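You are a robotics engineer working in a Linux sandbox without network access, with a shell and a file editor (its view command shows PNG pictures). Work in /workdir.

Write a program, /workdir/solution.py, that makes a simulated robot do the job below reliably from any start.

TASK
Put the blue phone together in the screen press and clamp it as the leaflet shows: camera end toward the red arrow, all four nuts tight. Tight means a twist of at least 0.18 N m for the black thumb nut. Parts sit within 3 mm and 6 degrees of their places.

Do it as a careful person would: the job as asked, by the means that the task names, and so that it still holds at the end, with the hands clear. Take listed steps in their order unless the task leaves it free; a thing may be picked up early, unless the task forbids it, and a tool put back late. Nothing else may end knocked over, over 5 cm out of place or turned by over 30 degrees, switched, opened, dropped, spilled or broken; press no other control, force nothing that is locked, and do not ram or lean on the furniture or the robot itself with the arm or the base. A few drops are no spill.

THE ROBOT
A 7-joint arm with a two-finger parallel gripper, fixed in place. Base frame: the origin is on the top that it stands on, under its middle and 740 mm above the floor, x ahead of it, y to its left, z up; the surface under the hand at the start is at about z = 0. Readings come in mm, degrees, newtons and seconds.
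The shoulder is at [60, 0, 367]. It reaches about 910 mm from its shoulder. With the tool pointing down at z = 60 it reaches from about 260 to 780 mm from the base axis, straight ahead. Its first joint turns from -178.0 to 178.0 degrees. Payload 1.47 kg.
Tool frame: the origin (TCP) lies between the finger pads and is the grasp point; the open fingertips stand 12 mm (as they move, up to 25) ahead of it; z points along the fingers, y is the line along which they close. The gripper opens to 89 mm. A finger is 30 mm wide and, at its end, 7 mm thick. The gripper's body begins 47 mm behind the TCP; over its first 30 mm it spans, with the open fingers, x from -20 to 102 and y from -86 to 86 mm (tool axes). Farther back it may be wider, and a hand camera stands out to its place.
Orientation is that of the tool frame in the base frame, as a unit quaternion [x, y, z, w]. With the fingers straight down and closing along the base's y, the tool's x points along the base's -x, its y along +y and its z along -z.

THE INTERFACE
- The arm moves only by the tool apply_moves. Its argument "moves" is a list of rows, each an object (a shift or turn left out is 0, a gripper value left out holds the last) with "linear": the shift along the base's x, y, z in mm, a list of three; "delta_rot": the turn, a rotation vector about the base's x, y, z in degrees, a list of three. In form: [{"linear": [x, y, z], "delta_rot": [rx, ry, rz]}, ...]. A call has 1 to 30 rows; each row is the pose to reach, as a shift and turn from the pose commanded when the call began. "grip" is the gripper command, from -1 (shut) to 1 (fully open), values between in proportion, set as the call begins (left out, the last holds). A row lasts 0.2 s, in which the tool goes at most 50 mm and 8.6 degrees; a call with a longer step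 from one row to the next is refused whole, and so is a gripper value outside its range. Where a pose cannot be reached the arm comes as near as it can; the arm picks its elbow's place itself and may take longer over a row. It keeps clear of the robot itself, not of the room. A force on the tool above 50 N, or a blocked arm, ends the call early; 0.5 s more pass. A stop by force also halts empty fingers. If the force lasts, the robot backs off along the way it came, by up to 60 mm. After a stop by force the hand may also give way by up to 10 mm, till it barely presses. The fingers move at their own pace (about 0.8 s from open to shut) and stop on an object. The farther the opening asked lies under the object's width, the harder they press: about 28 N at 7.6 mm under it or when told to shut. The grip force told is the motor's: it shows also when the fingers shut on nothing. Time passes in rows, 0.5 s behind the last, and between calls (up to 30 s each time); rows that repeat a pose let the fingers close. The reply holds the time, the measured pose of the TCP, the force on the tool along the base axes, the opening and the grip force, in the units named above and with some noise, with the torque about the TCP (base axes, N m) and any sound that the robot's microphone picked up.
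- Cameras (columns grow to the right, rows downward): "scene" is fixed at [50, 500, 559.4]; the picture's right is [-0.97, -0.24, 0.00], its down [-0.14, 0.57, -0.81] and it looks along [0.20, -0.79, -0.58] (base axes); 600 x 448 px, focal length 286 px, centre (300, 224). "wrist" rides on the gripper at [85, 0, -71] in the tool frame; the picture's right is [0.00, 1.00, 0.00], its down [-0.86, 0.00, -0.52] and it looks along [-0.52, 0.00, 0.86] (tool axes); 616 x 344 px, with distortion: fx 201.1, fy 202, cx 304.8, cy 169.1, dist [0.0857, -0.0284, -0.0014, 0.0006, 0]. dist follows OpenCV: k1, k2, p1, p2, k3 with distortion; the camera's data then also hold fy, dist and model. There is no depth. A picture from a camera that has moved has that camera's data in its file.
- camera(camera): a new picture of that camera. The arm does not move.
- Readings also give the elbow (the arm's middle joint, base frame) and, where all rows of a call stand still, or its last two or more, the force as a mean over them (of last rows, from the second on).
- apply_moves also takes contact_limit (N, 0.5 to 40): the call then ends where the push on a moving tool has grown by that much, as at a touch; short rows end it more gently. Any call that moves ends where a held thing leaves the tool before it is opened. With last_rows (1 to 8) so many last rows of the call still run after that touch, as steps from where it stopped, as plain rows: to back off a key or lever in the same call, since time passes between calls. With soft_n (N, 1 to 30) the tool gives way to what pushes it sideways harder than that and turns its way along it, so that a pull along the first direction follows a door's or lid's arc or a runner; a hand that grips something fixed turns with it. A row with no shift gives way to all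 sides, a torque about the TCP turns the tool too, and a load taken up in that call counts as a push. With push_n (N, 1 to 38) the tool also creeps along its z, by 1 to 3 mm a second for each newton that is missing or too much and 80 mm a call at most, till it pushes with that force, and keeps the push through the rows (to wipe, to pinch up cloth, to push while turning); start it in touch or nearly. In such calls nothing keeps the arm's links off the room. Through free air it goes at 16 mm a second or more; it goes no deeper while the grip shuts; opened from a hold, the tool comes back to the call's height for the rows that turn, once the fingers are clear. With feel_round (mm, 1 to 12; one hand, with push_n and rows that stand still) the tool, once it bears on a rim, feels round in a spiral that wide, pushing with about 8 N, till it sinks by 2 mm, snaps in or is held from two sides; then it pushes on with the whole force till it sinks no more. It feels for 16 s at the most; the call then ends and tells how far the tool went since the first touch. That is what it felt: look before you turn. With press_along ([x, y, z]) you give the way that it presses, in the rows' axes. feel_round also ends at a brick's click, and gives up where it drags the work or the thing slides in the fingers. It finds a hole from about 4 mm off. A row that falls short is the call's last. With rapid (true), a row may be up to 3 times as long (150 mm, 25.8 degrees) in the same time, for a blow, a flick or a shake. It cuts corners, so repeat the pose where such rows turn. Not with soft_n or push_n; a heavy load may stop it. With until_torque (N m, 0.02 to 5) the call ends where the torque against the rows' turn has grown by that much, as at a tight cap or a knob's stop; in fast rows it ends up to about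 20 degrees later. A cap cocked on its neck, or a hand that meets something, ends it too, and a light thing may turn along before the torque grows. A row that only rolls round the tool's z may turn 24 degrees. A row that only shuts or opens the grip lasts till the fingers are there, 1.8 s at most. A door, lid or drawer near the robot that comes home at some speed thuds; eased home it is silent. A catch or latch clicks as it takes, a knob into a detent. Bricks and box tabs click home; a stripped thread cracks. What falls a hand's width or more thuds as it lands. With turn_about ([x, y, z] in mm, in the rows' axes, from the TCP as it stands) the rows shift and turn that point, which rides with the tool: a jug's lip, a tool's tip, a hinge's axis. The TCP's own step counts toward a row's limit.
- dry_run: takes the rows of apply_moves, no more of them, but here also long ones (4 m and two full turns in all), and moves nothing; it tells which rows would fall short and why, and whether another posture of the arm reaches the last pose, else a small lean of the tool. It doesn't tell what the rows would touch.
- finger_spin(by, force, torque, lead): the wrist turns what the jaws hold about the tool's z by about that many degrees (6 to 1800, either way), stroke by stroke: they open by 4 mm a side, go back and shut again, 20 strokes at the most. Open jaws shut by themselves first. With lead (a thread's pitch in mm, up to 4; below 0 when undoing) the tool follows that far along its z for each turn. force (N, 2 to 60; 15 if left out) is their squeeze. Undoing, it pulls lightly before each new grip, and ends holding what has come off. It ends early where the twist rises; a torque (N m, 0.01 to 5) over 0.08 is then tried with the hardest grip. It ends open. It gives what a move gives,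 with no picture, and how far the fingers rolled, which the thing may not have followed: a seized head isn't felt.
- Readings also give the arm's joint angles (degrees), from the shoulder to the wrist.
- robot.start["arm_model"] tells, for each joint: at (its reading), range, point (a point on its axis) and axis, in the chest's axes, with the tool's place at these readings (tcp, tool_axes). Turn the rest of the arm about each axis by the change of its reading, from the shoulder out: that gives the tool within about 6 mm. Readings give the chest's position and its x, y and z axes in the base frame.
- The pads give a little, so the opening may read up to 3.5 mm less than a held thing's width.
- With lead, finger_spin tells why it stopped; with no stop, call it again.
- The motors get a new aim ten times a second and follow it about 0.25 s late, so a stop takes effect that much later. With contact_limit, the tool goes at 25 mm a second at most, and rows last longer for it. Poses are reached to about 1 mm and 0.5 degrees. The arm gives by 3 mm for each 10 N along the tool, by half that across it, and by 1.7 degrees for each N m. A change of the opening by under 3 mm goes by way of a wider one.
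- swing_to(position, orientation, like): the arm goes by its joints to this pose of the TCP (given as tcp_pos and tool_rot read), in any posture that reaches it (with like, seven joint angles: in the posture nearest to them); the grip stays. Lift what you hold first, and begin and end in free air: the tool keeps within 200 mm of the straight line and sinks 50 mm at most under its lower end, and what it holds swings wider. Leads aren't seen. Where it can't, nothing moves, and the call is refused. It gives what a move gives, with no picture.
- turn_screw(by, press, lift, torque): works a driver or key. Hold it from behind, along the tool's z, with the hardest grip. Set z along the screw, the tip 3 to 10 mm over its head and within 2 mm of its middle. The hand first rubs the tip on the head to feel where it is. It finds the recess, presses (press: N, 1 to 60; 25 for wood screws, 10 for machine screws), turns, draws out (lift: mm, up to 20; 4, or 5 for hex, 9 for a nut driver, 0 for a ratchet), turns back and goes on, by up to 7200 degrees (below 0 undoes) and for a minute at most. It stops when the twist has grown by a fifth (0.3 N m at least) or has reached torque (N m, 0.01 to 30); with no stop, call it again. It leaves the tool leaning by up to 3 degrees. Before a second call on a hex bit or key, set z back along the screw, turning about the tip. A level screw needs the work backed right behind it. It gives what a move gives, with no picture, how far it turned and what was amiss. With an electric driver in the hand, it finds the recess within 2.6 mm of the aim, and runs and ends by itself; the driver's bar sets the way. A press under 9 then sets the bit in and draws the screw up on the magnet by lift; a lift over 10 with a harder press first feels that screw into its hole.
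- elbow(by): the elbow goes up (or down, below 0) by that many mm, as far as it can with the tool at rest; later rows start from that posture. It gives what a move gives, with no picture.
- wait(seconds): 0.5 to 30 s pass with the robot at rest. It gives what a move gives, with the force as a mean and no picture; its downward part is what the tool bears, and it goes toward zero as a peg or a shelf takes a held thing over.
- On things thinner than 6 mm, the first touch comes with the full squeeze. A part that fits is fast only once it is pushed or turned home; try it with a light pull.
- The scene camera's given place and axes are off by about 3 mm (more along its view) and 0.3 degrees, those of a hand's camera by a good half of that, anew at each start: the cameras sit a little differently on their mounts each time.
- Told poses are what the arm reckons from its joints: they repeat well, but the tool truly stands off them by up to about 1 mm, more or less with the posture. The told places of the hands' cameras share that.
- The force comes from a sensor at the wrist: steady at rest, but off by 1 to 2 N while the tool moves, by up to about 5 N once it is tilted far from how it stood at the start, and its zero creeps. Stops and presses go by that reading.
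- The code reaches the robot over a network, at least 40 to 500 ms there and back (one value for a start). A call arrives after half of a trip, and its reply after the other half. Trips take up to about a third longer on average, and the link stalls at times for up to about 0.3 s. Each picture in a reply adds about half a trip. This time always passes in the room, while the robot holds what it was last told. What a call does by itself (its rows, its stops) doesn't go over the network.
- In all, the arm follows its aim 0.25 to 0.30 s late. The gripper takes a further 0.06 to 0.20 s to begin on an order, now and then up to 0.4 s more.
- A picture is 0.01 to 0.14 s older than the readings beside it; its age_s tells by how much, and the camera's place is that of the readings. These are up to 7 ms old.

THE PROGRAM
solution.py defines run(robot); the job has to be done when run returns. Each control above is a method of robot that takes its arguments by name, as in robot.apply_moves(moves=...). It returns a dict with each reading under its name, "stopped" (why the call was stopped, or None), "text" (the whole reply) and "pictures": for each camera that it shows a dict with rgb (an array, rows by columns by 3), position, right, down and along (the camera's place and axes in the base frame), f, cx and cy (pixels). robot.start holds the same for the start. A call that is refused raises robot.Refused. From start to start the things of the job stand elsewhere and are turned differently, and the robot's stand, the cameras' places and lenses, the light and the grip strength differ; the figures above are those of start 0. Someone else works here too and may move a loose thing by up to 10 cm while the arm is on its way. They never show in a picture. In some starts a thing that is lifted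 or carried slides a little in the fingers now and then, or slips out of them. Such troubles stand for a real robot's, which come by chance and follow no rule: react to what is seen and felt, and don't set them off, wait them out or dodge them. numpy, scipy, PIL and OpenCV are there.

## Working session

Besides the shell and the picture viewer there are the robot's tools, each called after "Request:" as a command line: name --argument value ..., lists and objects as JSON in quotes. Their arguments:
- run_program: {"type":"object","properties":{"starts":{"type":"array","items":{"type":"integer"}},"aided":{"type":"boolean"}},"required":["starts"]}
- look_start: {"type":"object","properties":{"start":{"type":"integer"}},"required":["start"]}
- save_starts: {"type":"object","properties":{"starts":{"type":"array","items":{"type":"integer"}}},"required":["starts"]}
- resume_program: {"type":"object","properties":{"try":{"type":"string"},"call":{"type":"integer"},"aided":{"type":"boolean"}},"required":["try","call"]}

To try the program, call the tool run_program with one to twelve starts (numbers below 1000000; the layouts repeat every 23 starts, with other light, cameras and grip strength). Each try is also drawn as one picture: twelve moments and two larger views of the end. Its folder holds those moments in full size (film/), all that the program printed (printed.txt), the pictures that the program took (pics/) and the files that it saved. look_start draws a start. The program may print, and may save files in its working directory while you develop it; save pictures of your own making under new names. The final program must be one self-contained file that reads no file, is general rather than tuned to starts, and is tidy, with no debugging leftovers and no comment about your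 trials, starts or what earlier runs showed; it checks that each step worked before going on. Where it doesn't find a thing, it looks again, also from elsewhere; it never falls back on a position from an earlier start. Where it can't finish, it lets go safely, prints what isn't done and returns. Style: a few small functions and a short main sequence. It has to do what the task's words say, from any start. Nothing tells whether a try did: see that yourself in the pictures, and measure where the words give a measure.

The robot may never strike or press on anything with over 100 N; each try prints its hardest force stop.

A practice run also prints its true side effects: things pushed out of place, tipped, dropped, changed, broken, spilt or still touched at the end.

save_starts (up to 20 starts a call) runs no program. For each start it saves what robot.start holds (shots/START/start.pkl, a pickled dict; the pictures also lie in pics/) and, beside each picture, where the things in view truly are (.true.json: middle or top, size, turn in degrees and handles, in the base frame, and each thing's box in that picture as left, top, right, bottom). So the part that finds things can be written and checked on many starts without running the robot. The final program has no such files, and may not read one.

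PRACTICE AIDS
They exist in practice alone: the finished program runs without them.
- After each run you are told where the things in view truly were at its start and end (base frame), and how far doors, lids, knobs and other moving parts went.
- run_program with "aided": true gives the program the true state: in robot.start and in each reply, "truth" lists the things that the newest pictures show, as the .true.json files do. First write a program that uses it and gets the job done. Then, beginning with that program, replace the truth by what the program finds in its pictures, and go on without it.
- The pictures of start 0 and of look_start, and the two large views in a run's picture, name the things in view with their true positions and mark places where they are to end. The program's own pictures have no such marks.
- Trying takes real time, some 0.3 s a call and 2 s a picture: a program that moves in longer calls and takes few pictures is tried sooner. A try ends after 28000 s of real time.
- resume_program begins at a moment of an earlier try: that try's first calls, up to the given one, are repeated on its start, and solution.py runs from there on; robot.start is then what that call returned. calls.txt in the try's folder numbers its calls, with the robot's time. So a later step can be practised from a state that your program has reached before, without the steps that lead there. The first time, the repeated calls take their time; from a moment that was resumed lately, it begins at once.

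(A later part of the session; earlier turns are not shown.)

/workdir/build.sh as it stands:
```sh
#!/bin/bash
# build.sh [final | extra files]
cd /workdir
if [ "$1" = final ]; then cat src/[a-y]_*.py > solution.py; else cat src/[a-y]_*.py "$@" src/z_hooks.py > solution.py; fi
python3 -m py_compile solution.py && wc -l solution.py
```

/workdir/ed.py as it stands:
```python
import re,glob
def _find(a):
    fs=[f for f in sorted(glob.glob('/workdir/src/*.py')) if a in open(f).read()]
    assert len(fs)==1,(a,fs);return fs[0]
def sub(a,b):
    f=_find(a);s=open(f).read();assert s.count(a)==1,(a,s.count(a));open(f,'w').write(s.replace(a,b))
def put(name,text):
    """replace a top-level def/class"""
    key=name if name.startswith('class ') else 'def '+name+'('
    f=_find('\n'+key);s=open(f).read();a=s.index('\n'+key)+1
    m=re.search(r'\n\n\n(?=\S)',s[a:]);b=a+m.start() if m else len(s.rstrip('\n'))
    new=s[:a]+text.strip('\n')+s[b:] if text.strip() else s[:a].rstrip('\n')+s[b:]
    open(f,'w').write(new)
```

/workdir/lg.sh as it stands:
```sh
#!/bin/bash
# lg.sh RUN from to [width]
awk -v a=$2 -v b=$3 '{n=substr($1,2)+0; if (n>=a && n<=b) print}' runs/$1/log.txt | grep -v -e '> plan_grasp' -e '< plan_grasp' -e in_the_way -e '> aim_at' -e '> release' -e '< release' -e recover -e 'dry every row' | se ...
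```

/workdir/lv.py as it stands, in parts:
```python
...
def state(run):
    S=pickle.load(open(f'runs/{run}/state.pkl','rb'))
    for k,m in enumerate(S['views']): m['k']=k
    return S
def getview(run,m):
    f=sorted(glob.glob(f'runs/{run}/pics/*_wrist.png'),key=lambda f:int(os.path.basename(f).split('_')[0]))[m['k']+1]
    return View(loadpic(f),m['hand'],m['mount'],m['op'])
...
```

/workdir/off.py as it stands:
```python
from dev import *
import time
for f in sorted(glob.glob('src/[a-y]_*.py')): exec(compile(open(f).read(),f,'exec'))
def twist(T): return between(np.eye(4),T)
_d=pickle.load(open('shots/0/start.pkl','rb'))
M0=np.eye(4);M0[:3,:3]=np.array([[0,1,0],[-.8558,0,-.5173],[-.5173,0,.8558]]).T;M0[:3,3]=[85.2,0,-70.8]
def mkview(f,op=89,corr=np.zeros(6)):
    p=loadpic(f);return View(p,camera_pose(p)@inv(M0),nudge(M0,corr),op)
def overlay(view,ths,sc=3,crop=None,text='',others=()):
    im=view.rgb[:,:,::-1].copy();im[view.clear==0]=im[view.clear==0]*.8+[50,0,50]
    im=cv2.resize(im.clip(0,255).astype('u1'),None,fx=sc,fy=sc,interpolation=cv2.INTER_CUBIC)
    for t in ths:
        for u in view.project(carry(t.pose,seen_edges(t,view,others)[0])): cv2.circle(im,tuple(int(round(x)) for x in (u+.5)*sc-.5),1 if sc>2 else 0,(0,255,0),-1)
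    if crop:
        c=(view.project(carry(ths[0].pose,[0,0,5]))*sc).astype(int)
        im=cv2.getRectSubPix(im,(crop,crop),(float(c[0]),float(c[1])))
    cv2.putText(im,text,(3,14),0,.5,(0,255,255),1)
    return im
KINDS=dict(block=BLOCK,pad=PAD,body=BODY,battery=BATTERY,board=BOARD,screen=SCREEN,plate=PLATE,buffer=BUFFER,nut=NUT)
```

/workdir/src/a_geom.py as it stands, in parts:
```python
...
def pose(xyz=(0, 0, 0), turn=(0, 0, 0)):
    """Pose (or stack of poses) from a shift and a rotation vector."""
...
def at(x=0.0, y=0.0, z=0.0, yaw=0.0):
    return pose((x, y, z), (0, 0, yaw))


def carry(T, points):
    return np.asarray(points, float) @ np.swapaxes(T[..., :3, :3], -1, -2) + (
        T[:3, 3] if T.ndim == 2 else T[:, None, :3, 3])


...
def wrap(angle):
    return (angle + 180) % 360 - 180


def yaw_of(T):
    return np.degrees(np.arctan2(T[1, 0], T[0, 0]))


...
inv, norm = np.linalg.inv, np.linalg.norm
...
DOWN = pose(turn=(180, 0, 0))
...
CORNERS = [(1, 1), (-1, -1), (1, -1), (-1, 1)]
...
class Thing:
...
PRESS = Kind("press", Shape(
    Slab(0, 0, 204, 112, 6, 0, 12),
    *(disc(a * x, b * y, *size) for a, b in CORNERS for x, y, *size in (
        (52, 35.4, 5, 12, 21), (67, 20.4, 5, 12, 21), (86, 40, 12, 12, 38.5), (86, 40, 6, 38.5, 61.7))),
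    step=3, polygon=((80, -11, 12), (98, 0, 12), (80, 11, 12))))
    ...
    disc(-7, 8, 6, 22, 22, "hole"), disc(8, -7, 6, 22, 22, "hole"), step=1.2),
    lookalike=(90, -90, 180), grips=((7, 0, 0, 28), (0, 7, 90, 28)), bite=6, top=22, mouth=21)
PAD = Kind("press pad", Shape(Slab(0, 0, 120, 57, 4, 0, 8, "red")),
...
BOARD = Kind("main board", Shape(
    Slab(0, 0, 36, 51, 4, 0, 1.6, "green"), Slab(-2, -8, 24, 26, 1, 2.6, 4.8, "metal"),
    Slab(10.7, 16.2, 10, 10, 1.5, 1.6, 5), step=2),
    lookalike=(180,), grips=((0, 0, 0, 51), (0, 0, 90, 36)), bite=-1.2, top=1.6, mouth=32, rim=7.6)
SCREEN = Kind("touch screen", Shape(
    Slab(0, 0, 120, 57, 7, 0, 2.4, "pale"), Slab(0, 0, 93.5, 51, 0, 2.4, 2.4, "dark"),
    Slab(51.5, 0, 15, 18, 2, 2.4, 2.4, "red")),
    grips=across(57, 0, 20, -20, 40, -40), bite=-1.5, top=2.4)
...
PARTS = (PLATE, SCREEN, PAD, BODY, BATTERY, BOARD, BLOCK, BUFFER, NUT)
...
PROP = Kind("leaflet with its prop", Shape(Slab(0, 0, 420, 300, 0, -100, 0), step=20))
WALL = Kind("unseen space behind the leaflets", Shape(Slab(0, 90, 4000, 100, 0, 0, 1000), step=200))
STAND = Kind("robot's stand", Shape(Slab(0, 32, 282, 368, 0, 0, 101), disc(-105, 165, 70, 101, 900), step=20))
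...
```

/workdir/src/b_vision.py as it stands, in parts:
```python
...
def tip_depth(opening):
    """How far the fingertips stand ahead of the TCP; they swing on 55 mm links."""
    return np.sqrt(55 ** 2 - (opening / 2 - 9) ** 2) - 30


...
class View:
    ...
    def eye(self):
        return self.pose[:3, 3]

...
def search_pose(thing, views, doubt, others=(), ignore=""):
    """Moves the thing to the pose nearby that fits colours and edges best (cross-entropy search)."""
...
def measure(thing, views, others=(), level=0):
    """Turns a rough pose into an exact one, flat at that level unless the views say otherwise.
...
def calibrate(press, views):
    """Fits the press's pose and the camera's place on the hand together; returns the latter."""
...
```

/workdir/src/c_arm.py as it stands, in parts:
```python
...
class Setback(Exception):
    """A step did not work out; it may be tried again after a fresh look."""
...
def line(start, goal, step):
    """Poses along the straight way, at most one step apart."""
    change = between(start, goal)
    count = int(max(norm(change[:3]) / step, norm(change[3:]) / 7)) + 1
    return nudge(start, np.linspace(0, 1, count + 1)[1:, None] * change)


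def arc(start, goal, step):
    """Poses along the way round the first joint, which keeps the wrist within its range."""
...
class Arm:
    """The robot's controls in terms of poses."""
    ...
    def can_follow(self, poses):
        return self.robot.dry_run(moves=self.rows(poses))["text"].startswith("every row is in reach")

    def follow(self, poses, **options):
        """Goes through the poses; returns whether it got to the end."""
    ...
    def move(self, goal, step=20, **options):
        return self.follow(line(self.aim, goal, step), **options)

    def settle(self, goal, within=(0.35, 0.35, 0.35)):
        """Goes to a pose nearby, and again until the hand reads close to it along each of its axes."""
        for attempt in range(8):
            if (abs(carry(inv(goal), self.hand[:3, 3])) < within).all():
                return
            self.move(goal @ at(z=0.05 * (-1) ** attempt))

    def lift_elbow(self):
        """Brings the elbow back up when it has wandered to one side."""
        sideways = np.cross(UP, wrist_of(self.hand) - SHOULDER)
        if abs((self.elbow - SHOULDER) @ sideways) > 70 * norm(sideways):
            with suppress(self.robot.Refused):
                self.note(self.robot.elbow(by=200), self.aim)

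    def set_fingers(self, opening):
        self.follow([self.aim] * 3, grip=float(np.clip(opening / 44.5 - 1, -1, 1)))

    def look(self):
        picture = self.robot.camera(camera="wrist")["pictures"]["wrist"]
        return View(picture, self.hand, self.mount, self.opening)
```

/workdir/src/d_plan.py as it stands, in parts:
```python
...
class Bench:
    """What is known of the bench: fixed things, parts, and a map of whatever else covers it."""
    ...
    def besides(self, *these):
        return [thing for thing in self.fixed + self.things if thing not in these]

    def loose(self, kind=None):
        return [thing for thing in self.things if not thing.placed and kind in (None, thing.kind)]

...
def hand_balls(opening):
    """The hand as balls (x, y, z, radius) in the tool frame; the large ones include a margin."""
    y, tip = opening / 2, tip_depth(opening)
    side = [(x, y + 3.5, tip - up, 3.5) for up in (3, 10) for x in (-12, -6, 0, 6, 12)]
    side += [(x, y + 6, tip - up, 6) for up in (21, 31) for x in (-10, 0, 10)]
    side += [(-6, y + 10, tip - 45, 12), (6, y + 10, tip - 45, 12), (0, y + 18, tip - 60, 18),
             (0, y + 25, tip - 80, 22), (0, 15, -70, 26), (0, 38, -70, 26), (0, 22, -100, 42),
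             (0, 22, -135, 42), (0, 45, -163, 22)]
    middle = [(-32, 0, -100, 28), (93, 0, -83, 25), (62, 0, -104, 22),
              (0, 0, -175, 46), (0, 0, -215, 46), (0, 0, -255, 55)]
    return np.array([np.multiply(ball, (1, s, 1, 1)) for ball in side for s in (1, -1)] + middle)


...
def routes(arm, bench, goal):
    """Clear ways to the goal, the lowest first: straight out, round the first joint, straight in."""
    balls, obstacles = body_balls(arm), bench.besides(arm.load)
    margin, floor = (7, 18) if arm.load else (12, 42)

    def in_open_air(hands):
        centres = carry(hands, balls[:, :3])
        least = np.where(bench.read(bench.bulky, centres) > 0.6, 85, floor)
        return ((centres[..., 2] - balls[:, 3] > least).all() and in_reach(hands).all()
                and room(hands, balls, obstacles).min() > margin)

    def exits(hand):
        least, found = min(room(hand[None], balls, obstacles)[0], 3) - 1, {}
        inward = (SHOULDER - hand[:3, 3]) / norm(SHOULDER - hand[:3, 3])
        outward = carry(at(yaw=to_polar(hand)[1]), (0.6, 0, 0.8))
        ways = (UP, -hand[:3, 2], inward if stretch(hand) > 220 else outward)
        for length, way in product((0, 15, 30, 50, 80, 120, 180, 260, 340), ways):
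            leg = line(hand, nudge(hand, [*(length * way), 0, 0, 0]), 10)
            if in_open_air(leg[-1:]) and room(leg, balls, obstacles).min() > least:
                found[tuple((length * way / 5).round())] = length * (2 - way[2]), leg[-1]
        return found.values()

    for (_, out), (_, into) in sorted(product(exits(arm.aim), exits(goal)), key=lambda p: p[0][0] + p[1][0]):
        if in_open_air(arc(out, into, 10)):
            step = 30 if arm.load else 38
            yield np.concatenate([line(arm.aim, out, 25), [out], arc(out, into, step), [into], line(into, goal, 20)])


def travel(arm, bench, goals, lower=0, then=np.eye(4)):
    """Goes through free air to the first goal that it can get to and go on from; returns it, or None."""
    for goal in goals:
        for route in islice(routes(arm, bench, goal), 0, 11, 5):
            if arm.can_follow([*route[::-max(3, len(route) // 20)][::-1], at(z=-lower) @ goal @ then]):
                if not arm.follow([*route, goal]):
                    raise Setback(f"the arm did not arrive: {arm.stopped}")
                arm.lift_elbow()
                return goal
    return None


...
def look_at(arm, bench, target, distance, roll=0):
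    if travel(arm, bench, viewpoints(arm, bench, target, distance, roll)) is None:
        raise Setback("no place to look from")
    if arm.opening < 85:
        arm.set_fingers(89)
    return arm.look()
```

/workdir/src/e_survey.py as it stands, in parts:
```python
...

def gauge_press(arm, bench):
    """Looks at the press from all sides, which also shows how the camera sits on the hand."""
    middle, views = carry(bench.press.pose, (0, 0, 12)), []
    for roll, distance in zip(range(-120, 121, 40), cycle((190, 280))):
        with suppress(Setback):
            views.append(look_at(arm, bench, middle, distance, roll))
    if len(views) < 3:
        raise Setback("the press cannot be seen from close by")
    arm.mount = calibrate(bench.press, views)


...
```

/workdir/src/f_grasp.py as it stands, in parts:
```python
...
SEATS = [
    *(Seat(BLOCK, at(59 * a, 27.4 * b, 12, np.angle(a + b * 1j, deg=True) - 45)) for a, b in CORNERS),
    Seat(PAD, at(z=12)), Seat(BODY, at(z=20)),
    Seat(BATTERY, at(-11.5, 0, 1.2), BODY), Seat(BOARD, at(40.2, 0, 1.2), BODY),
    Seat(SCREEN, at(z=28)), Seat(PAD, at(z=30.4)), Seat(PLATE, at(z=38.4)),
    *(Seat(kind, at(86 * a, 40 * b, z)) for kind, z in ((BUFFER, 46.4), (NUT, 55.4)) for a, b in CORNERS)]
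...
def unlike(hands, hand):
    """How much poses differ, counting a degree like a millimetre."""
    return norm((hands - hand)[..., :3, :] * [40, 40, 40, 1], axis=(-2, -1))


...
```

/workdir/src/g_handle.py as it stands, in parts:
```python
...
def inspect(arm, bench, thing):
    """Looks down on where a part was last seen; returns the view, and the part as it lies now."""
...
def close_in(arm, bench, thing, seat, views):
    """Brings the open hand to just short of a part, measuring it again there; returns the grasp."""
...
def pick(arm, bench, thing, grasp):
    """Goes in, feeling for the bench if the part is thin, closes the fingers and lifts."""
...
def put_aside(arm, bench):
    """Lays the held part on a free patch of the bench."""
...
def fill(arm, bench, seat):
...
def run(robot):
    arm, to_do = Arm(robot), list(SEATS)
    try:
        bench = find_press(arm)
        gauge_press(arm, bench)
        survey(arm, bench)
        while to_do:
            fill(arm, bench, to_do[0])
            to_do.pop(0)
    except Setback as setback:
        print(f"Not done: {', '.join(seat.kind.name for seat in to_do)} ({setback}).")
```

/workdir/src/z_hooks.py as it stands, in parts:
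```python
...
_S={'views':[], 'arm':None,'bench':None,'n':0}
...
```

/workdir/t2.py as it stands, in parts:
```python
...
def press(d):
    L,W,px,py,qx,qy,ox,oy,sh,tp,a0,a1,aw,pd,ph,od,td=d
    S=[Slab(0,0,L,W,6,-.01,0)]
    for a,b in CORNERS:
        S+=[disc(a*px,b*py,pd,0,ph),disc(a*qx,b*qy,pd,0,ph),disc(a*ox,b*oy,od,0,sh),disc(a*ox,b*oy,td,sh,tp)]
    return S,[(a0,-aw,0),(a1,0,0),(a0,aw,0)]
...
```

```bash
cd /workdir && ./lg.sh 014_start7 262 371 190 | grep -v -e '> try' -e '> close_in' -e '> pick' -e '> inspect' -e "'grip': 1.0" -e '> misfit' -e '< try' -e fill | sed -e 's/ cpu.*//' -e 's/ j7.\{6\}//' 
```

```text
[262] mv 17 {} 724.6 [213.9, -186.8, 125.1] F [0.8, 1.6, 0.4] op 88.4 0.12 
[263] look (277.9,-168.4,207.5 y-62.6 t19.7)
[263] < inspect [ pad(265.8,-158.4,-0.3 y27.4 t0.0)s0.98] pad(265.9,-159.1,-0.1 y27.7 t0.0)s0.96
[264] mv 3 {'grip': 0.55} 730.5 [214.0, -186.9, 125.0] F [0.8, 1.6, 0.5] op 68.4 0.22 
[266] mv 30 {} 738.4 [265.4, -158.3, 72.4] F [0.8, 1.5, 0.5] op 68.4 0.0 
[267] mv 2 {} 739.8 [266.0, -158.4, 57.6] F [0.5, 1.5, 0.6] op 68.4 0.1 
[268] look (192.3,-196.3,123.6 y117.5 t31.1)
[268] < close_in {hand=(266.0,-158.3,22.4 y-152.5 t0.0) width=57 opening=69 direct=True cost=0.00} pad(266.0,-158.3,-0.5 y27.5 t0.0)s0.96
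[269] mv 12 {'cl': 4} 744.4 [266.4, -158.0, 22.8] F [0.6, 1.1, 0.6] op 68.4 0.1 
[270] mv 3 {'grip': 0.06} 746.5 [266.3, -157.8, 23.0] F [0.7, 1.1, 0.9] op 56.8 27.2 
[271] mv 3 {} 748.3 [265.6, -157.6, 36.3] F [0.2, 1.6, -0.1] op 56.8 26.7 
[271] < pick None pad(265.0,-157.9,12.8 y27.3 t0.2)s0.96
[271] > insert  
[273] mv 27 {} 755.6 [420.6, -80.0, 66.7] F [0.7, 1.1, 0.0] op 56.8 26.4
[274] elbow 0 {'by': 200} 757.1 [420.5, -80.1, 66.7] F [0.5, 1.2, -0.2] op 56.8 26.5
[275] look (479.0,-139.0,132.5 y-134.8 t31.2)
[275] hold (0.5,0.0,23.5 y180.0 t0.0) change [-0.4 0.1 -0. -0. -0.1 -0.1]
[275] true [420.0, -81.0, 48.0] -45.0 0 [44.0, 52.0] mine (420.5,-80.3,43.2 y135.1 t0.0)
[275] < aim_at_seat (421.1,-80.7,35.5 y-44.9 t0.1)
[276] mv 1 {'cl': 6} 759.3 [420.7, -80.8, 63.7] F [0.8, 1.3, 0.0] op 56.8 26.4
[277] mv 15 {'cl': 4} 763.5 [420.6, -80.2, 35.1] F [1.1, 1.2, 0.6] op 56.8 26.3 stopped in row 15: touch
[277] < insert None
[278] mv 3 {'grip': 0.55} 765.6 [420.5, -80.1, 35.0] F [0.6, 1.2, 0.5] op 68.8 0.1
[279] mv 3 {} 767.3 [420.6, -80.5, 69.9] F [0.6, 1.1, 0.5] op 68.8 0.1
[280] look (479.1,-139.4,135.7 y-134.8 t31.2)
[282] mv 8 {} 771.4 [373.8, -37.4, 135.2] F [0.7, 1.2, 0.5] op 68.8 0.1
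[284] look (420.8,-80.7,219.6 y-133.0 t16.6)
[284] < misfit 0.36 pad(420.4,-80.5,11.6 y135.1 t0.0)s0.90
[286] mv 11 {} 779.2 [535.4, -145.7, 122.3] F [1.0, 1.4, 0.5] op 88.8 0.2
[287] look (575.0,-196.6,206.4 y-142.5 t17.1)
[287] < inspect [ body(569.8,-195.8,0.2 y-140.8 t0.0)s0.70] body(569.9,-196.4,0.0 y-141.7 t0.0)s0.69
[288] mv 3 {'grip': 0.37} 794.5 [535.3, -145.6, 122.2] F [0.5, 1.4, 0.2] op 60.8 0.0
[290] mv 19 {} 800.1 [554.3, -208.4, 58.0] F [0.7, 1.3, 0.4] op 60.8 0.1 
[291] look (489.9,-261.2,123.5 y129.7 t31.4)
[291] < close_in {hand=(553.6,-208.8,22.8 y-140.8 t0.0) width=57 opening=61 direct=True cost=6.59} body(569.1,-196.1,-0.1 y-140.8 t0.0)s0.72
[292] mv 12 {'cl': 4} 806.3 [554.0, -209.1, 23.5] F [0.9, 1.2, 1.3] op 61.2 0.5 
[293] mv 3 {'grip': 0.06} 808.2 [553.6, -208.8, 23.3] F [0.5, 1.4, 1.2] op 57.2 25.1 
[294] mv 3 {} 809.9 [554.1, -209.0, 37.3] F [0.7, 1.4, 0.2] op 57.2 25.3 
[294] < pick None body(569.6,-196.3,13.9 y-140.5 t0.2)s0.72
[294] > insert  
[296] mv 27 {} 817.4 [435.3, -94.7, 66.3] F [0.7, 1.6, 0.3] op 57.2 25.5
[297] elbow 0 {'by': 200} 818.9 [435.7, -95.7, 66.2] F [0.7, 1.3, -0.1] op 57.2 25.1
[298] look (494.4,-154.1,132.3 y-134.7 t30.9)
[298] hold (-20.0,-0.0,23.4 y0.0 t0.0) change [ 0.5 0.1 0.2 -0. 0. 0.1]
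[298] true [421.0, -82.0, 46.0] -45.0 0 [42.0, 50.0] mine (421.8,-82.2,42.5 y-45.1 t0.4)
[298] < aim_at_seat (435.4,-95.1,43.6 y-44.7 t0.0)
[299] mv 1 {'cl': 6} 821.1 [435.8, -94.7, 63.7] F [0.6, 1.5, 0.1] op 57.2 25.3
[300] mv 11 {'cl': 4} 824.7 [435.9, -95.1, 43.3] F [0.6, 1.2, 1.4] op 57.2 24.6 stopped in row 11: touch
[300] < insert None
[301] mv 3 {'grip': 0.56} 826.8 [436.0, -95.0, 43.3] F [0.7, 1.4, 0.5] op 69.2 0.0
[302] mv 3 {} 828.5 [435.5, -95.6, 78.6] F [1.0, 1.5, 0.4] op 69.2 0.0
[303] look (494.6,-154.1,144.3 y-134.5 t31.2)
[305] mv 8 {} 832.7 [375.1, -39.1, 143.2] F [0.9, 1.5, 0.3] op 69.2 0.1
[307] look (423.6,-82.6,226.6 y-130.7 t17.5)
[307] < misfit 0.32 body(421.8,-81.1,20.0 y-44.7 t0.0)s0.66
[309] mv 13 {} 841.0 [567.1, -97.0, 91.0] F [1.0, 1.5, 0.5] op 88.8 0.1
[310] elbow 0 {'by': 200} 842.6 [567.0, -96.9, 90.9] F [1.1, 1.6, 0.6] op 88.8 0.0 j7 4.1 
[311] look (630.8,-90.5,175.2 y-85.0 t16.8)
[311] < inspect [ battery(630.8,-94.5,8.7 y-46.4 t0.4)s0.79] battery(630.5,-94.3,8.3 y-46.4 t3.6)s0.82
[312] mv 3 {'grip': 0.3} 854.2 [567.1, -97.0, 91.0] F [0.8, 1.6, 0.5] op 58.0 0.0 j7 4.2 
[314] mv 14 {} 858.8 [629.9, -94.7, 68.0] F [0.7, 1.4, 0.8] op 58.0 0.0
[315] look (686.5,-155.2,134.0 y-136.1 t31.0)
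[315] < close_in {hand=(630.7,-94.6,32.9 y-46.6 t0.1) width=46 opening=58 direct=True cost=0.10} battery(630.6,-94.7,8.7 y-46.6 t0.1)s0.79
[316] mv 11 {'cl': 4} 864.0 [630.7, -95.2, 32.7] F [0.7, 1.3, 0.5] op 58.0 0.1
[317] mv 3 {'grip': -0.19} 866.1 [630.7, -95.0, 33.1] F [0.6, 1.2, 0.7] op 46.0 24.8
[318] mv 3 {} 867.7 [629.8, -94.9, 47.0] F [0.7, 1.4, 0.0] op 46.0 25.1
[318] < pick None battery(629.5,-94.7,22.6 y-46.8 t0.2)s0.79
[318] > insert  
[320] mv 16 {} 872.8 [414.4, -73.1, 63.3] F [0.8, 1.3, 0.1] op 46.0 25.0
[321] look (473.6,-131.4,129.1 y-134.2 t31.2)
[321] hold (-0.3,0.0,24.4 y-0.0 t0.0) change [ 1.7 0.1 -2. 0.1 1. 0.1]
[321] true [414.0, -73.0, 42.0] -44.0 0 [39.0, 44.0] mine (415.4,-74.2,40.9 y-44.5 t1.1)
[321] < aim_at_seat (413.4,-71.9,52.3 y-44.6 t1.0)
[322] mv 1 {'cl': 6} 875.1 [413.8, -71.8, 61.0] F [0.7, 1.4, 0.0] op 46.0 24.9
[323] mv 5 {'cl': 3} 877.2 [413.5, -71.8, 52.1] F [0.6, 1.4, 0.0] op 46.0 25.1
[323] < insert None
[324] mv 3 {'grip': 0.3} 879.3 [413.5, -71.8, 52.1] F [0.7, 1.6, 0.5] op 58.0 0.1
[325] mv 3 {} 881.0 [412.9, -72.2, 87.0] F [0.9, 1.5, 0.4] op 58.0 0.1
[326] look (472.9,-131.4,151.2 y-134.4 t32.3)
[328] mv 9 {} 885.2 [373.5, -23.7, 113.1] F [0.9, 1.4, 0.6] op 58.0 0.0
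[330] look (414.8,-73.8,196.8 y-140.5 t17.3)
[330] < misfit 0.69 battery(412.4,-71.7,21.2 y-45.0 t0.0)s0.59
[332] mv 15 {} 894.2 [649.4, -174.1, 81.9] F [0.7, 1.7, 0.5] op 88.8 0.0 j7 7.7 
[333] elbow 0 {'by': 200} 895.7 [649.7, -173.6, 81.8] F [0.6, 1.7, 0.6] op 88.8 0.0 j7 1.7 
[334] look (714.7,-177.5,165.4 y-93.4 t17.5)
[334] < inspect [ board(713.5,-175.3,4.0 y-25.0 t16.1)s0.86] board(712.0,-177.0,1.7 y-23.6 t10.0)s0.55
[335] mv 3 {'grip': 0.42} 905.3 [649.7, -173.7, 81.8] F [0.7, 1.7, 0.6] op 62.8 0.2 j7 1.7 
[337] mv 11 {} 909.3 [716.3, -177.4, 59.9] F [0.8, 1.5, 0.7] op 62.8 0.1
[338] look (795.5,-215.0,119.4 y-114.7 t35.4)
[338] < close_in {hand=(714.7,-176.1,26.3 y-25.0 t4.5) width=51 opening=63 direct=False cost=6.20} board(713.4,-175.6,5.0 y-25.1 t16.5)s0.80
[339] mv 12 {'cl': 4} 914.8 [714.6, -175.8, 26.6] F [0.9, 1.4, 0.5] op 62.8 0.1
[340] mv 3 {'grip': -0.08} 917.0 [714.7, -175.8, 26.6] F [0.6, 1.5, 0.6] op 50.8 25.3
[341] mv 3 {} 918.6 [714.3, -176.1, 40.0] F [0.6, 1.7, 0.8] op 50.8 24.8
[341] < pick None board(713.2,-175.6,18.4 y-24.9 t16.3)s0.80
[341] > put_aside 
[343] mv 23 {} 925.1 [465.4, -280.5, 43.2] F [0.9, 1.4, 0.4] op 50.8 24.6
[344] mv 11 {'cl': 3} 928.1 [465.7, -280.3, 25.4] F [0.8, 1.7, 1.1] op 50.8 25.1 stopped in row 10: touch
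[345] mv 3 {'grip': 0.41} 930.2 [465.6, -280.4, 25.4] F [0.7, 1.6, 0.6] op 62.8 0.0
[346] mv 3 {} 931.9 [466.5, -273.0, 59.5] F [1.0, 1.6, 0.5] op 62.8 0.1
[346] < put_aside None
[348] mv 14 {} 936.5 [416.8, -239.5, 80.2] F [0.6, 1.7, 0.7] op 62.8 0.2
[350] look (461.8,-283.4,165.6 y-134.4 t15.8)
[350] < inspect [ board(465.2,-285.2,-0.1 y-98.1 t0.0)s0.82] board(465.0,-285.1,4.3 y-98.0 t0.1)s0.80
[351] mv 3 {'grip': 0.42} 947.9 [416.9, -239.6, 80.2] F [0.9, 1.7, 0.6] op 62.8 0.0
[353] mv 15 {} 952.5 [466.5, -273.9, 57.6] F [0.4, 1.8, 0.5] op 62.8 0.0
[354] look (454.8,-356.2,123.2 y172.3 t31.3)
[354] < close_in {hand=(466.9,-273.9,22.5 y-98.3 t0.0) width=51 opening=63 direct=True cost=4.75} board(465.3,-285.3,-0.2 y-98.3 t0.0)s0.78
[355] mv 14 {'cl': 4} 958.9 [466.8, -274.0, 20.5] F [0.6, 1.9, 1.3] op 62.8 0.1 stopped in row 14: touch
[356] mv 3 {'grip': -0.08} 961.0 [467.9, -275.0, 25.0] F [-0.8, 2.2, 9.7] op 41.6 1.1
[357] mv 3 {'grip': 0.42} 963.6 [467.8, -274.9, 25.3] F [0.5, 1.7, 0.5] op 62.8 0.1
[358] mv 2 {} 965.1 [464.8, -272.6, 52.9] F [0.6, 1.5, 0.6] op 62.8 0.0
[358] ! pick Setback('the fingers missed the main board')
[360] mv 20 {} 971.1 [402.0, -279.0, 81.8] F [0.6, 1.7, 0.5] op 62.8 0.0 
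[362] look (465.8,-288.5,165.9 y-97.6 t17.0)
[362] < inspect [ board(467.1,-285.8,-0.0 y-97.8 t0.0)s0.78] board(465.3,-285.3,-0.2 y-98.3 t0.0)s0.78
[363] mv 3 {'grip': 0.42} 982.2 [402.1, -279.0, 81.7] F [0.7, 1.7, 0.4] op 62.8 0.1 
[365] mv 20 {} 988.0 [469.4, -275.1, 57.6] F [0.7, 1.9, 0.6] op 62.8 0.1
[366] look (458.8,-357.5,123.4 y172.6 t31.2)
[366] < close_in {hand=(468.8,-274.5,22.5 y-98.0 t0.0) width=51 opening=63 direct=True cost=7.75} board(467.2,-285.8,-0.3 y-98.0 t0.0)s0.77
[367] mv 15 {'cl': 4} 994.3 [470.1, -274.9, 20.3] F [0.5, 2.5, 3.9] op 63.2 0.2
[368] mv 3 {'grip': -0.08} 996.6 [473.0, -276.5, 24.7] F [0.2, 2.7, 11.9] op 42.4 4.2
[369] mv 3 {'grip': 0.42} 999.5 [473.0, -276.5, 25.7] F [0.6, 1.9, 0.4] op 63.2 0.1
[370] mv 2 {} 1001.0 [464.7, -272.6, 50.5] F [0.5, 2.0, 0.0] op 63.2 0.0
[370] ! pick Setback('the fingers missed the main board')
```

```bash
cd /workdir && head -30 exp_common.py; ls runs; grep -n -i -B3 -A12 board runs/007_start11/printed.txt | cut -c1-200 | head -60; sed -n '352,358p' runs/014_start7/calls.txt | cut -c1-150
```

```text
def tip(op): return -30+np.sqrt(55**2-(op/2-9)**2)
def G(op): return op/44.5-1
PC=np.array([240.7,-354.5,0]);PY=-90
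def P(x,y,z=0): return PC+Rz(PY)@[x,y,z]
def settle(a,p,n=3):
    for k in range(n):
        e=np.array(p)-a.last['tcp_pos']
        if np.linalg.norm(e)<.25: break
        a.go(a.p+e)
def pick(a,xy,yaw,w,zt,sq=8,m=12):
    R=Rz(yaw)@DOWN
    a.arc([*(np.array(xy)-(Rz(yaw)@[45,0,0])[:2]),120],R,grip=G(w+m));a.pic()
    a.go([*xy,120]);p=[*xy,tip(w)+zt];a.go([*xy,p[2]+22]);a.go(p,step=8,contact_limit=6);settle(a,p)
    a.go(a.p,grip=G(w-sq),hold=3);a.say('grip')
    a.go([*xy,130]);a.pic()
def place(a,xy,yaw,z,w,hov=15,feel=False,m=7,lim=4,rel=True):
    R=Rz(yaw)@DOWN
    a.arc([*xy[:2],130],R);p=[*xy[:2],z+hov];a.go(p);settle(a,p);a.pic()
    a.go(a.p-[0,0,hov+3],step=2,contact_limit=lim);a.say(f'down want {z:.1f}')
    if feel and a.last['tcp_pos'][2]>z+2:
        a.go(a.p,hold=2,push_n=8,feel_round=3);a.say('feel');a.sync()
    if not rel: return
    a.go(a.p,grip=G(w+m),hold=3);a.say('open')
    a.go([*a.p[:2],130]);a.pic()
002_start1
004_start11
005_start11
006_start23
006_start24
006_start25
007_start11
008_start11
009_start11
010_start0
011_start0
012_start0
012_start11
012_start3
012_start5
013_start0
013_start11
013_start3
014_start3
014_start7
352 948.5 s dry_run
353 952.5 s apply_moves
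354 953.0 s camera
355 958.9 s apply_moves
356 961.0 s apply_moves
357 963.6 s apply_moves
358 965.1 s apply_moves
```

```bash
cd /workdir && cat > mkres.py <<'EOF'
"""mkres.py RUN N [before|after]: writes x_state.py giving resumed(robot)->arm,bench ; default run continues the job"""
from lv import *
import base64,zlib
run,n=sys.argv[1],int(sys.argv[2]);S=state(run)
m=max((m for m in S['views'] if m['n']<=n),key=lambda m:m['n']);which=sys.argv[3] if len(sys.argv)>3 else 'after'
print('view',m['n'],m['load'])
D=dict(T=[(a,p.tolist(),float(s),bool(pl)) for a,p,s,pl in m[which]],mount=m['mount'].tolist(),hold=None if m['hold'] is None else m['hold'].tolist(),load=m['load'],cl=(S['clutter']//32*36).tolist())
open('x_state.py','w').write(f'''

def resumed(robot):
    import base64,zlib,pickle
    D=pickle.loads(zlib.decompress(base64.b64decode({base64.b64encode(zlib.compress(pickle.dumps(D)))!r})))
    K={{k.name:k for k in (*PARTS,PRESS,PROP,WALL,STAND)}};T=[Thing(K[n],np.array(p),s,pl) for n,p,s,pl in D['T']]
    b=Bench(T[0],[t for t in T if t.kind is PROP]);b.things=[t for t in T if t.kind in PARTS]
    b.clutter=(np.array(D['cl'])/252).astype('f4');b.bulky=cv2.dilate(cv2.erode(cv2.blur(b.clutter,(3,3)),np.ones((9,9))),np.ones((17,17)))
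    st=dict(robot.start,pictures=dict(wrist=dict(right=[1,0,0],down=[0,1,0],along=[0,0,1],position=[0,0,0])));robot.start=st
    a=Arm(robot);a.mount=np.array(D['mount']);_S['n']={n}
    if D['load']: a.hold=np.array(D['hold']);a.load=min((t for t in b.things if t.kind.name==D['load']),key=lambda t:norm((t.pose-a.hand)[:3,3]))
    return a,b

def go_on(arm,bench,upto=99):
    for seat in SEATS[sum(t.placed for t in bench.things):upto]: fill(arm,bench,seat)

def run(robot):
    go_on(*resumed(robot),{os.environ.get('UPTO',99)})
''')
EOF
sed -i "s/\[m\['k'\]+1\]/[m['k']-len(state(run)['views'])]/" lv.py
python3 - <<'EOF'
from ed import *
put('gauge_press','''def gauge_press(arm, bench):
    """Looks at the press from all sides, which also shows how the camera sits on the hand."""
    views = []
    for roll, distance, (a, b) in zip(range(-120, 121, 30), cycle((170, 220, 270)), cycle(CORNERS)):
        with suppress(Setback):
            views.append(look_at(arm, bench, carry(bench.press.pose, (65 * a, 45 * b, 12)), distance, roll))
    if len(views) < 4:
        raise Setback("the press cannot be seen from close by")
    search_pose(bench.press, views, np.array([5, 5, 0.01, 0.01, 0.01, 4]))
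    arm.mount = calibrate(bench.press, views)''')
sub('grips=((7, 0, 0, 28), (0, 7, 90, 28))','grips=((2, 0, 0, 28), (0, 2, 90, 28))')
sub('''    side = [(x, y + 3.5, tip - up, 3.5) for up in (3, 10) for x in (-12, -6, 0, 6, 12)]
''','''    side = [(x, y + 3.5, tip - up, 3.5) for up in (3, 10) for x in (-12, -6, 0, 6, 12)]
    side += [(x, y + out, tip - 1, 1.3) for out in (1, 6) for x in (-14, 14)]
''')
sub('''            yield np.concatenate([line(arm.aim, out, 25), [out], arc(out, into, step), [into], line(into, goal, 20)])''',
'''            yield [*line(arm.aim, out, 25), out, *arc(out, into, step), into], line(into, goal, 20)''')
put('travel','''def travel(arm, bench, goals, lower=0, then=np.eye(4)):
    """Goes through free air to the first goal that it can get to and go on from; returns it, or None."""
    for goal in goals:
        for route, way_in in islice(routes(arm, bench, goal), 0, 11, 5):
            if arm.can_follow([*route[::-max(3, len(route) // 20)][::-1], goal, at(z=-lower) @ goal @ then]):
                if not (arm.follow(route) and (unlike(arm.aim, goal) < 1 or arm.follow(way_in, contact_limit=6))):
                    raise Setback(f"the arm did not arrive: {arm.stopped}")
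                arm.lift_elbow()
                return goal
    return None''')
EOF
python3 mkres.py 014_start7 354; cat > x1.py <<'EOF'

def run(robot):
    arm,bench=resumed(robot)
    b=bench.loose(BOARD)[0]
    def trial(name,off,op,mode):
        v=arm.look();measure(b,[v],bench.besides(b))
        h=at(*b.pose[:2,3],0,yaw_of(b.pose))@at(off,0,tip_depth(op))@DOWN
        arm.move(at(z=12)@h);arm.set_fingers(op)
        arm.move(at(z=3)@h);arm.settle(at(z=3)@h)
        arm.move(at(z=-3)@h,step=.5,contact_limit=2)
        z=arm.hand[2,3]
        if mode=='push': arm.follow([arm.aim]*5,push_n=3,grip=41/44.5-1)
        else:
            arm.move(at(z=mode)@arm.hand);arm.set_fingers(41)
        print(name,off,op,mode,'touch tip z',round(z-tip_depth(op),2),'now',round(arm.hand[2,3]-tip_depth(arm.opening),2),arm.opening,arm.force,_S['reply']['finger_force'])
        arm.set_fingers(op);arm.move(at(z=37)@h)
    for a in [(0,55,0.3),(-11,55,0.3),(-11,55,'push'),(-11,55,-.5),(-11,58,1),(0,63,0),(-11,63,'push')]: trial('t',*a)
EOF
./build.sh x_state.py x1.py
```

```text
view 354 None
1470 solution.py
```

Request:
resume_program --try "014_start7" --call 354 --aided true

```text
start 7: the program ran to its end; ended at 1124 s after 109 calls; force stops 2, the hardest at 50 N; side effects: none; picture: runs/015_start7/film.png
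truly, at the start (base frame, mm): cream corner block middle [354.0, 164.0, 11.0], turned 130.0 degrees; cream corner block middle [336.0, 115.0, 11.0], turned 130.0 degrees; cream corner block middle [400.0, 145.0, 11.0], turned 40.0 degrees; cream corner block middle [370.0, 313.0, 11.0], turned -67.0 degrees; red press pad middle [266.0, -158.0, 4.0], turned -153.0 degrees; red press pad middle [263.0, 6.0, 4.0], turned 60.0 degrees; blue phone body middle [569.0, -197.0, 4.0], turned -141.0 degrees; small main board middle [714.0, -176.0, 8.0], turned -25.0 degrees; slim black battery middle [630.0, -95.0, 11.0], turned -47.0 degrees; white touch screen middle [599.0, -260.0, 10.0], turned 45.0 degrees; clear press plate middle [527.0, 18.0, 16.0], turned -45.0 degrees; yellow buffer middle [600.0, 55.0, 5.0], turned 119.0 degrees; yellow buffer middle [479.0, -191.0, 5.0], turned 178.0 degrees; yellow buffer middle [253.0, 216.0, 5.0], turned 32.0 degrees; yellow buffer middle [368.0, 45.0, 5.0], turned 39.0 degrees; black thumb nut middle [667.0, -30.0, 7.0], turned -38.0 degrees
truly, at the end (base frame, mm): cream corner block middle [482.0, -104.0, 23.0], turned -44.0 degrees; cream corner block middle [360.0, -59.0, 23.0], turned 138.0 degrees; cream corner block middle [443.0, -142.0, 23.0], turned -136.0 degrees; cream corner block middle [399.0, -20.0, 23.0], turned 45.0 degrees; red press pad middle [421.0, -81.0, 16.0], turned -45.0 degrees; red press pad middle [263.0, 6.0, 4.0], turned 60.0 degrees; blue phone body middle [422.0, -81.0, 24.0], turned -45.0 degrees; small main board middle [470.0, -287.0, 3.0], turned -100.0 degrees; slim black battery middle [413.0, -72.0, 24.0], turned -45.0 degrees; white touch screen middle [598.0, -257.0, 10.0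], turned 45.0 degrees; clear press plate middle [527.0, 18.0, 16.0], turned -45.0 degrees; yellow buffer middle [479.0, -191.0, 5.0], turned 178.0 degrees; black thumb nut middle [754.0, -104.0, 7.0], turned 73.0 degrees; black thumb nut middle [822.0, -77.0, 7.0], turned -146.0 degrees; white charging lead middle [715.0, -423.0, 2.0]; small white plug middle [765.0, -331.0, 4.0], turned -45.0 degrees
t 0 55 0.3 touch tip z 0.4 now 1.73 42.0 [0.6 1.9 5.7] 2.6
t -11 55 0.3 touch tip z 0.4 now 1.44 41.2 [0.8 1.3 5.7] 0.9
t -11 55 push touch tip z 0.3 now 1.64 41.2 [1.5 1.2 3.1] 0.2
t -11 55 -0.5 touch tip z 0.5 now 1.43 42.0 [0.  2.1 8.2] 2.3
t -11 58 1 touch tip z 0.47 now 1.84 41.2 [0.4 1.5 5.8] 0.1
t 0 63 0 touch tip z 0.21 now 1.53 42.0 [0.  1.9 8.9] 2.4
t -11 63 push touch tip z 0.41 now 1.39 40.8 [-0.4  1.8  3.5] 0.1
calls 463 cpu 4
```

```bash
cd /workdir && cat > x1.py <<'EOF'

def run(robot):
    arm,bench=resumed(robot)
    b=bench.loose(BOARD)[0]
    def tr(n): return [(t['centre'],t['yaw'],t['tilt'],t['foot_top_z']) for t in _S['reply']['truth'] if n in t['name']]
    def trial(b,x,y,d,w,gap=8,up=.6):
        v=arm.look();measure(b,[v],bench.besides(b));op=w+gap
        h=at(*b.pose[:2,3],0,yaw_of(b.pose))@at(x,y,tip_depth(op),d)@DOWN
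        arm.move(at(z=12)@h);arm.set_fingers(op)
        arm.move(at(z=5)@h,contact_limit=3);arm.settle(at(z=5)@h)
        arm.move(at(z=-3)@h,step=.5,contact_limit=2)
        z=arm.hand[2,3]
        arm.move(at(z=up)@arm.hand);arm.set_fingers(w-10)
        print(x,y,d,w,'touch tip z',round(z-tip_depth(op),2),'now',round(arm.hand[2,3]-tip_depth(arm.opening),2),arm.opening,arm.force,_S['reply']['finger_force'])
        low=arm.hand;arm.move(at(z=20)@low);arm.look();print('   ',arm.opening,tr(b.kind.name));arm.move(at(z=.5)@low,contact_limit=3)
        arm.set_fingers(op);arm.move(at(z=37)@h)
    for a in [(-11,-8,0,26),(-14,-8,0,26),(0,0,0,42),(-2,-8,90,24),(0,0,90,36,5,0)]: trial(b,*a)
    v,s=inspect(arm,bench,bench.loose(SCREEN)[0])
    pick(arm,bench,s,close_in(arm,bench,s,None,[v]));put_aside(arm,bench)
    d=0 if abs(wrap(yaw_of(s.pose)-yaw_of(arm.hand)))<90 else 180
    for a in [(0,0,d,57,5,1),(0,0,d,57,5,.3),(0,0,d,57,12,0),(0,0,d,57,5,1.6)]: trial(s,*a)
EOF
./build.sh x_state.py x1.py
```

```text
1474 solution.py
```

Request:
resume_program --try "014_start7" --call 354 --aided true

```text
start 7: the program ran to its end; ended at 1232 s after 166 calls; force stops 0; side effects: none; picture: runs/016_start7/film.png
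truly, at the start (base frame, mm): cream corner block middle [354.0, 164.0, 11.0], turned 130.0 degrees; cream corner block middle [336.0, 115.0, 11.0], turned 130.0 degrees; cream corner block middle [400.0, 145.0, 11.0], turned 40.0 degrees; cream corner block middle [370.0, 313.0, 11.0], turned -67.0 degrees; red press pad middle [266.0, -158.0, 4.0], turned -153.0 degrees; red press pad middle [263.0, 6.0, 4.0], turned 60.0 degrees; blue phone body middle [569.0, -197.0, 4.0], turned -141.0 degrees; small main board middle [714.0, -176.0, 8.0], turned -25.0 degrees; slim black battery middle [630.0, -95.0, 11.0], turned -47.0 degrees; white touch screen middle [599.0, -260.0, 10.0], turned 45.0 degrees; clear press plate middle [527.0, 18.0, 16.0], turned -45.0 degrees; yellow buffer middle [600.0, 55.0, 5.0], turned 119.0 degrees; yellow buffer middle [479.0, -191.0, 5.0], turned 178.0 degrees; yellow buffer middle [253.0, 216.0, 5.0], turned 32.0 degrees; yellow buffer middle [368.0, 45.0, 5.0], turned 39.0 degrees; black thumb nut middle [667.0, -30.0, 7.0], turned -38.0 degrees
truly, at the end (base frame, mm): red press pad middle [263.0, 6.0, 4.0], turned 60.0 degrees; small main board middle [464.0, -283.0, 3.0], turned -98.0 degrees; white touch screen middle [418.0, -402.0, 1.0], turned 42.0 degrees; white charging lead middle [715.0, -423.0, 2.0]; small white plug middle [765.0, -331.0, 4.0], turned -45.0 degrees; red charging lead middle [794.0, -502.0, 2.0]; large white plug middle [808.0, -373.0, 4.0], turned -45.0 degrees; small red plug middle [844.0, -410.0, 4.0], turned -45.0 degrees
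-11 -8 0 26 touch tip z 1.68 now 2.45 26.0 [0.8 1.8 1. ] 25.5
    26.0 [([464.0, -285.0, 23.0], -99.0, 0, [20.0, 25.0])]
-14 -8 0 26 touch tip z 1.78 now 2.55 26.0 [0.8 1.9 0.7] 24.5
    26.0 [([463.0, -285.0, 23.0], -99.0, 0, [20.0, 25.0])]
0 0 0 42 touch tip z 0.68 now 2.03 42.0 [1.  1.2 3.2] 26.2
    42.0 [([463.0, -285.0, 23.0], -99.0, 0, [20.0, 25.0])]
-2 -8 90 24 touch tip z 1.75 now 2.68 24.0 [1.  1.6 0.9] 25.5
    24.0 [([463.0, -285.0, 23.0], -100.0, 0, [20.0, 25.0])]
0 0 90 36 touch tip z 0.72 now 2.21 29.6 [1.5 1.3 3.9] 11.1
    29.6 [([464.0, -283.0, 22.0], -98.0, 0, [19.0, 25.0])]
0 0 0 57 touch tip z 0.39 now 0.64 56.8 [0.3 1.7 1.8] 24.6
    56.8 [([417.0, -400.0, 21.0], 42.0, 0, [20.0, 22.0])]
0 0 0 57 touch tip z 0.69 now 0.74 56.8 [0.8 1.1 3.3] 25.9
    56.8 [([418.0, -402.0, 21.0], 42.0, 0, [20.0, 22.0])]
0 0 0 57 touch tip z 0.57 now 0.81 57.2 [-1.1  2.9  6.9] 24.9
    57.2 [([418.0, -401.0, 21.0], 43.0, 0, [19.0, 23.0])]
0 0 0 57 touch tip z 0.79 now 2.82 46.8 [0.  2.4 6.1] 0.2
    46.8 [([418.0, -402.0, 1.0], 42.0, 0, [0.0, 3.0])]
calls 520 cpu 12
```

```bash
cd /workdir && grep -A1 ' hold ' runs/014_start7/log.txt | cut -c1-150 | grep -v aim_at| grep -v '^--'; SC=2.4 BOX=150,70,470,300 python3 lv.py 014_start7 321 330 298 326
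```

```text
[132]    hold (6.9,0.0,30.0 y180.0 t0.0) change [-0.3  0.1  0.   0.  -0.  -0.2]
[132]    true [481.0, -103.0, 41.0] -45.0 0 [30.0, 52.0] mine (481.6,-103.2,29.0 y-44.6 t0.3)
[155]    hold (-6.6,0.0,31.1 y-0.0 t0.0) change [-2.8  0.   1.8  0.3 -0.6  0.2]
[155]    true [360.0, -59.0, 42.0] 135.0 0 [31.0, 53.0] mine (362.0,-60.9,28.3 y135.2 t0.8)
[180]    hold (-6.5,0.0,30.1 y90.0 t0.0) change [-0.2 -0.   0.1 -0.   0.   0.1]
[180]    true [443.0, -143.0, 40.0] -135.0 0 [29.0, 51.0] mine (442.3,-142.2,28.6 y-134.7 t0.3)
[250]    hold (-6.7,0.0,30.7 y90.0 t0.0) change [-2.1 -0.   1.6 -0.3 -0.5  0.1]
[250]    true [398.0, -21.0, 42.0] 44.0 0 [31.0, 53.0] mine (399.8,-22.2,28.5 y44.5 t0.7)
[275]    hold (0.5,0.0,23.5 y180.0 t0.0) change [-0.4  0.1 -0.  -0.  -0.1 -0.1]
[275]    true [420.0, -81.0, 48.0] -45.0 0 [44.0, 52.0] mine (420.5,-80.3,43.2 y135.1 t0.0)
[298]    hold (-20.0,-0.0,23.4 y0.0 t0.0) change [ 0.5  0.1  0.2 -0.   0.   0.1]
[298]    true [421.0, -82.0, 46.0] -45.0 0 [42.0, 50.0] mine (421.8,-82.2,42.5 y-45.1 t0.4)
[321]    hold (-0.3,0.0,24.4 y-0.0 t0.0) change [ 1.7  0.1 -2.   0.1  1.   0.1]
[321]    true [414.0, -73.0, 42.0] -44.0 0 [39.0, 44.0] mine (415.4,-74.2,40.9 y-44.5 t1.1)
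```

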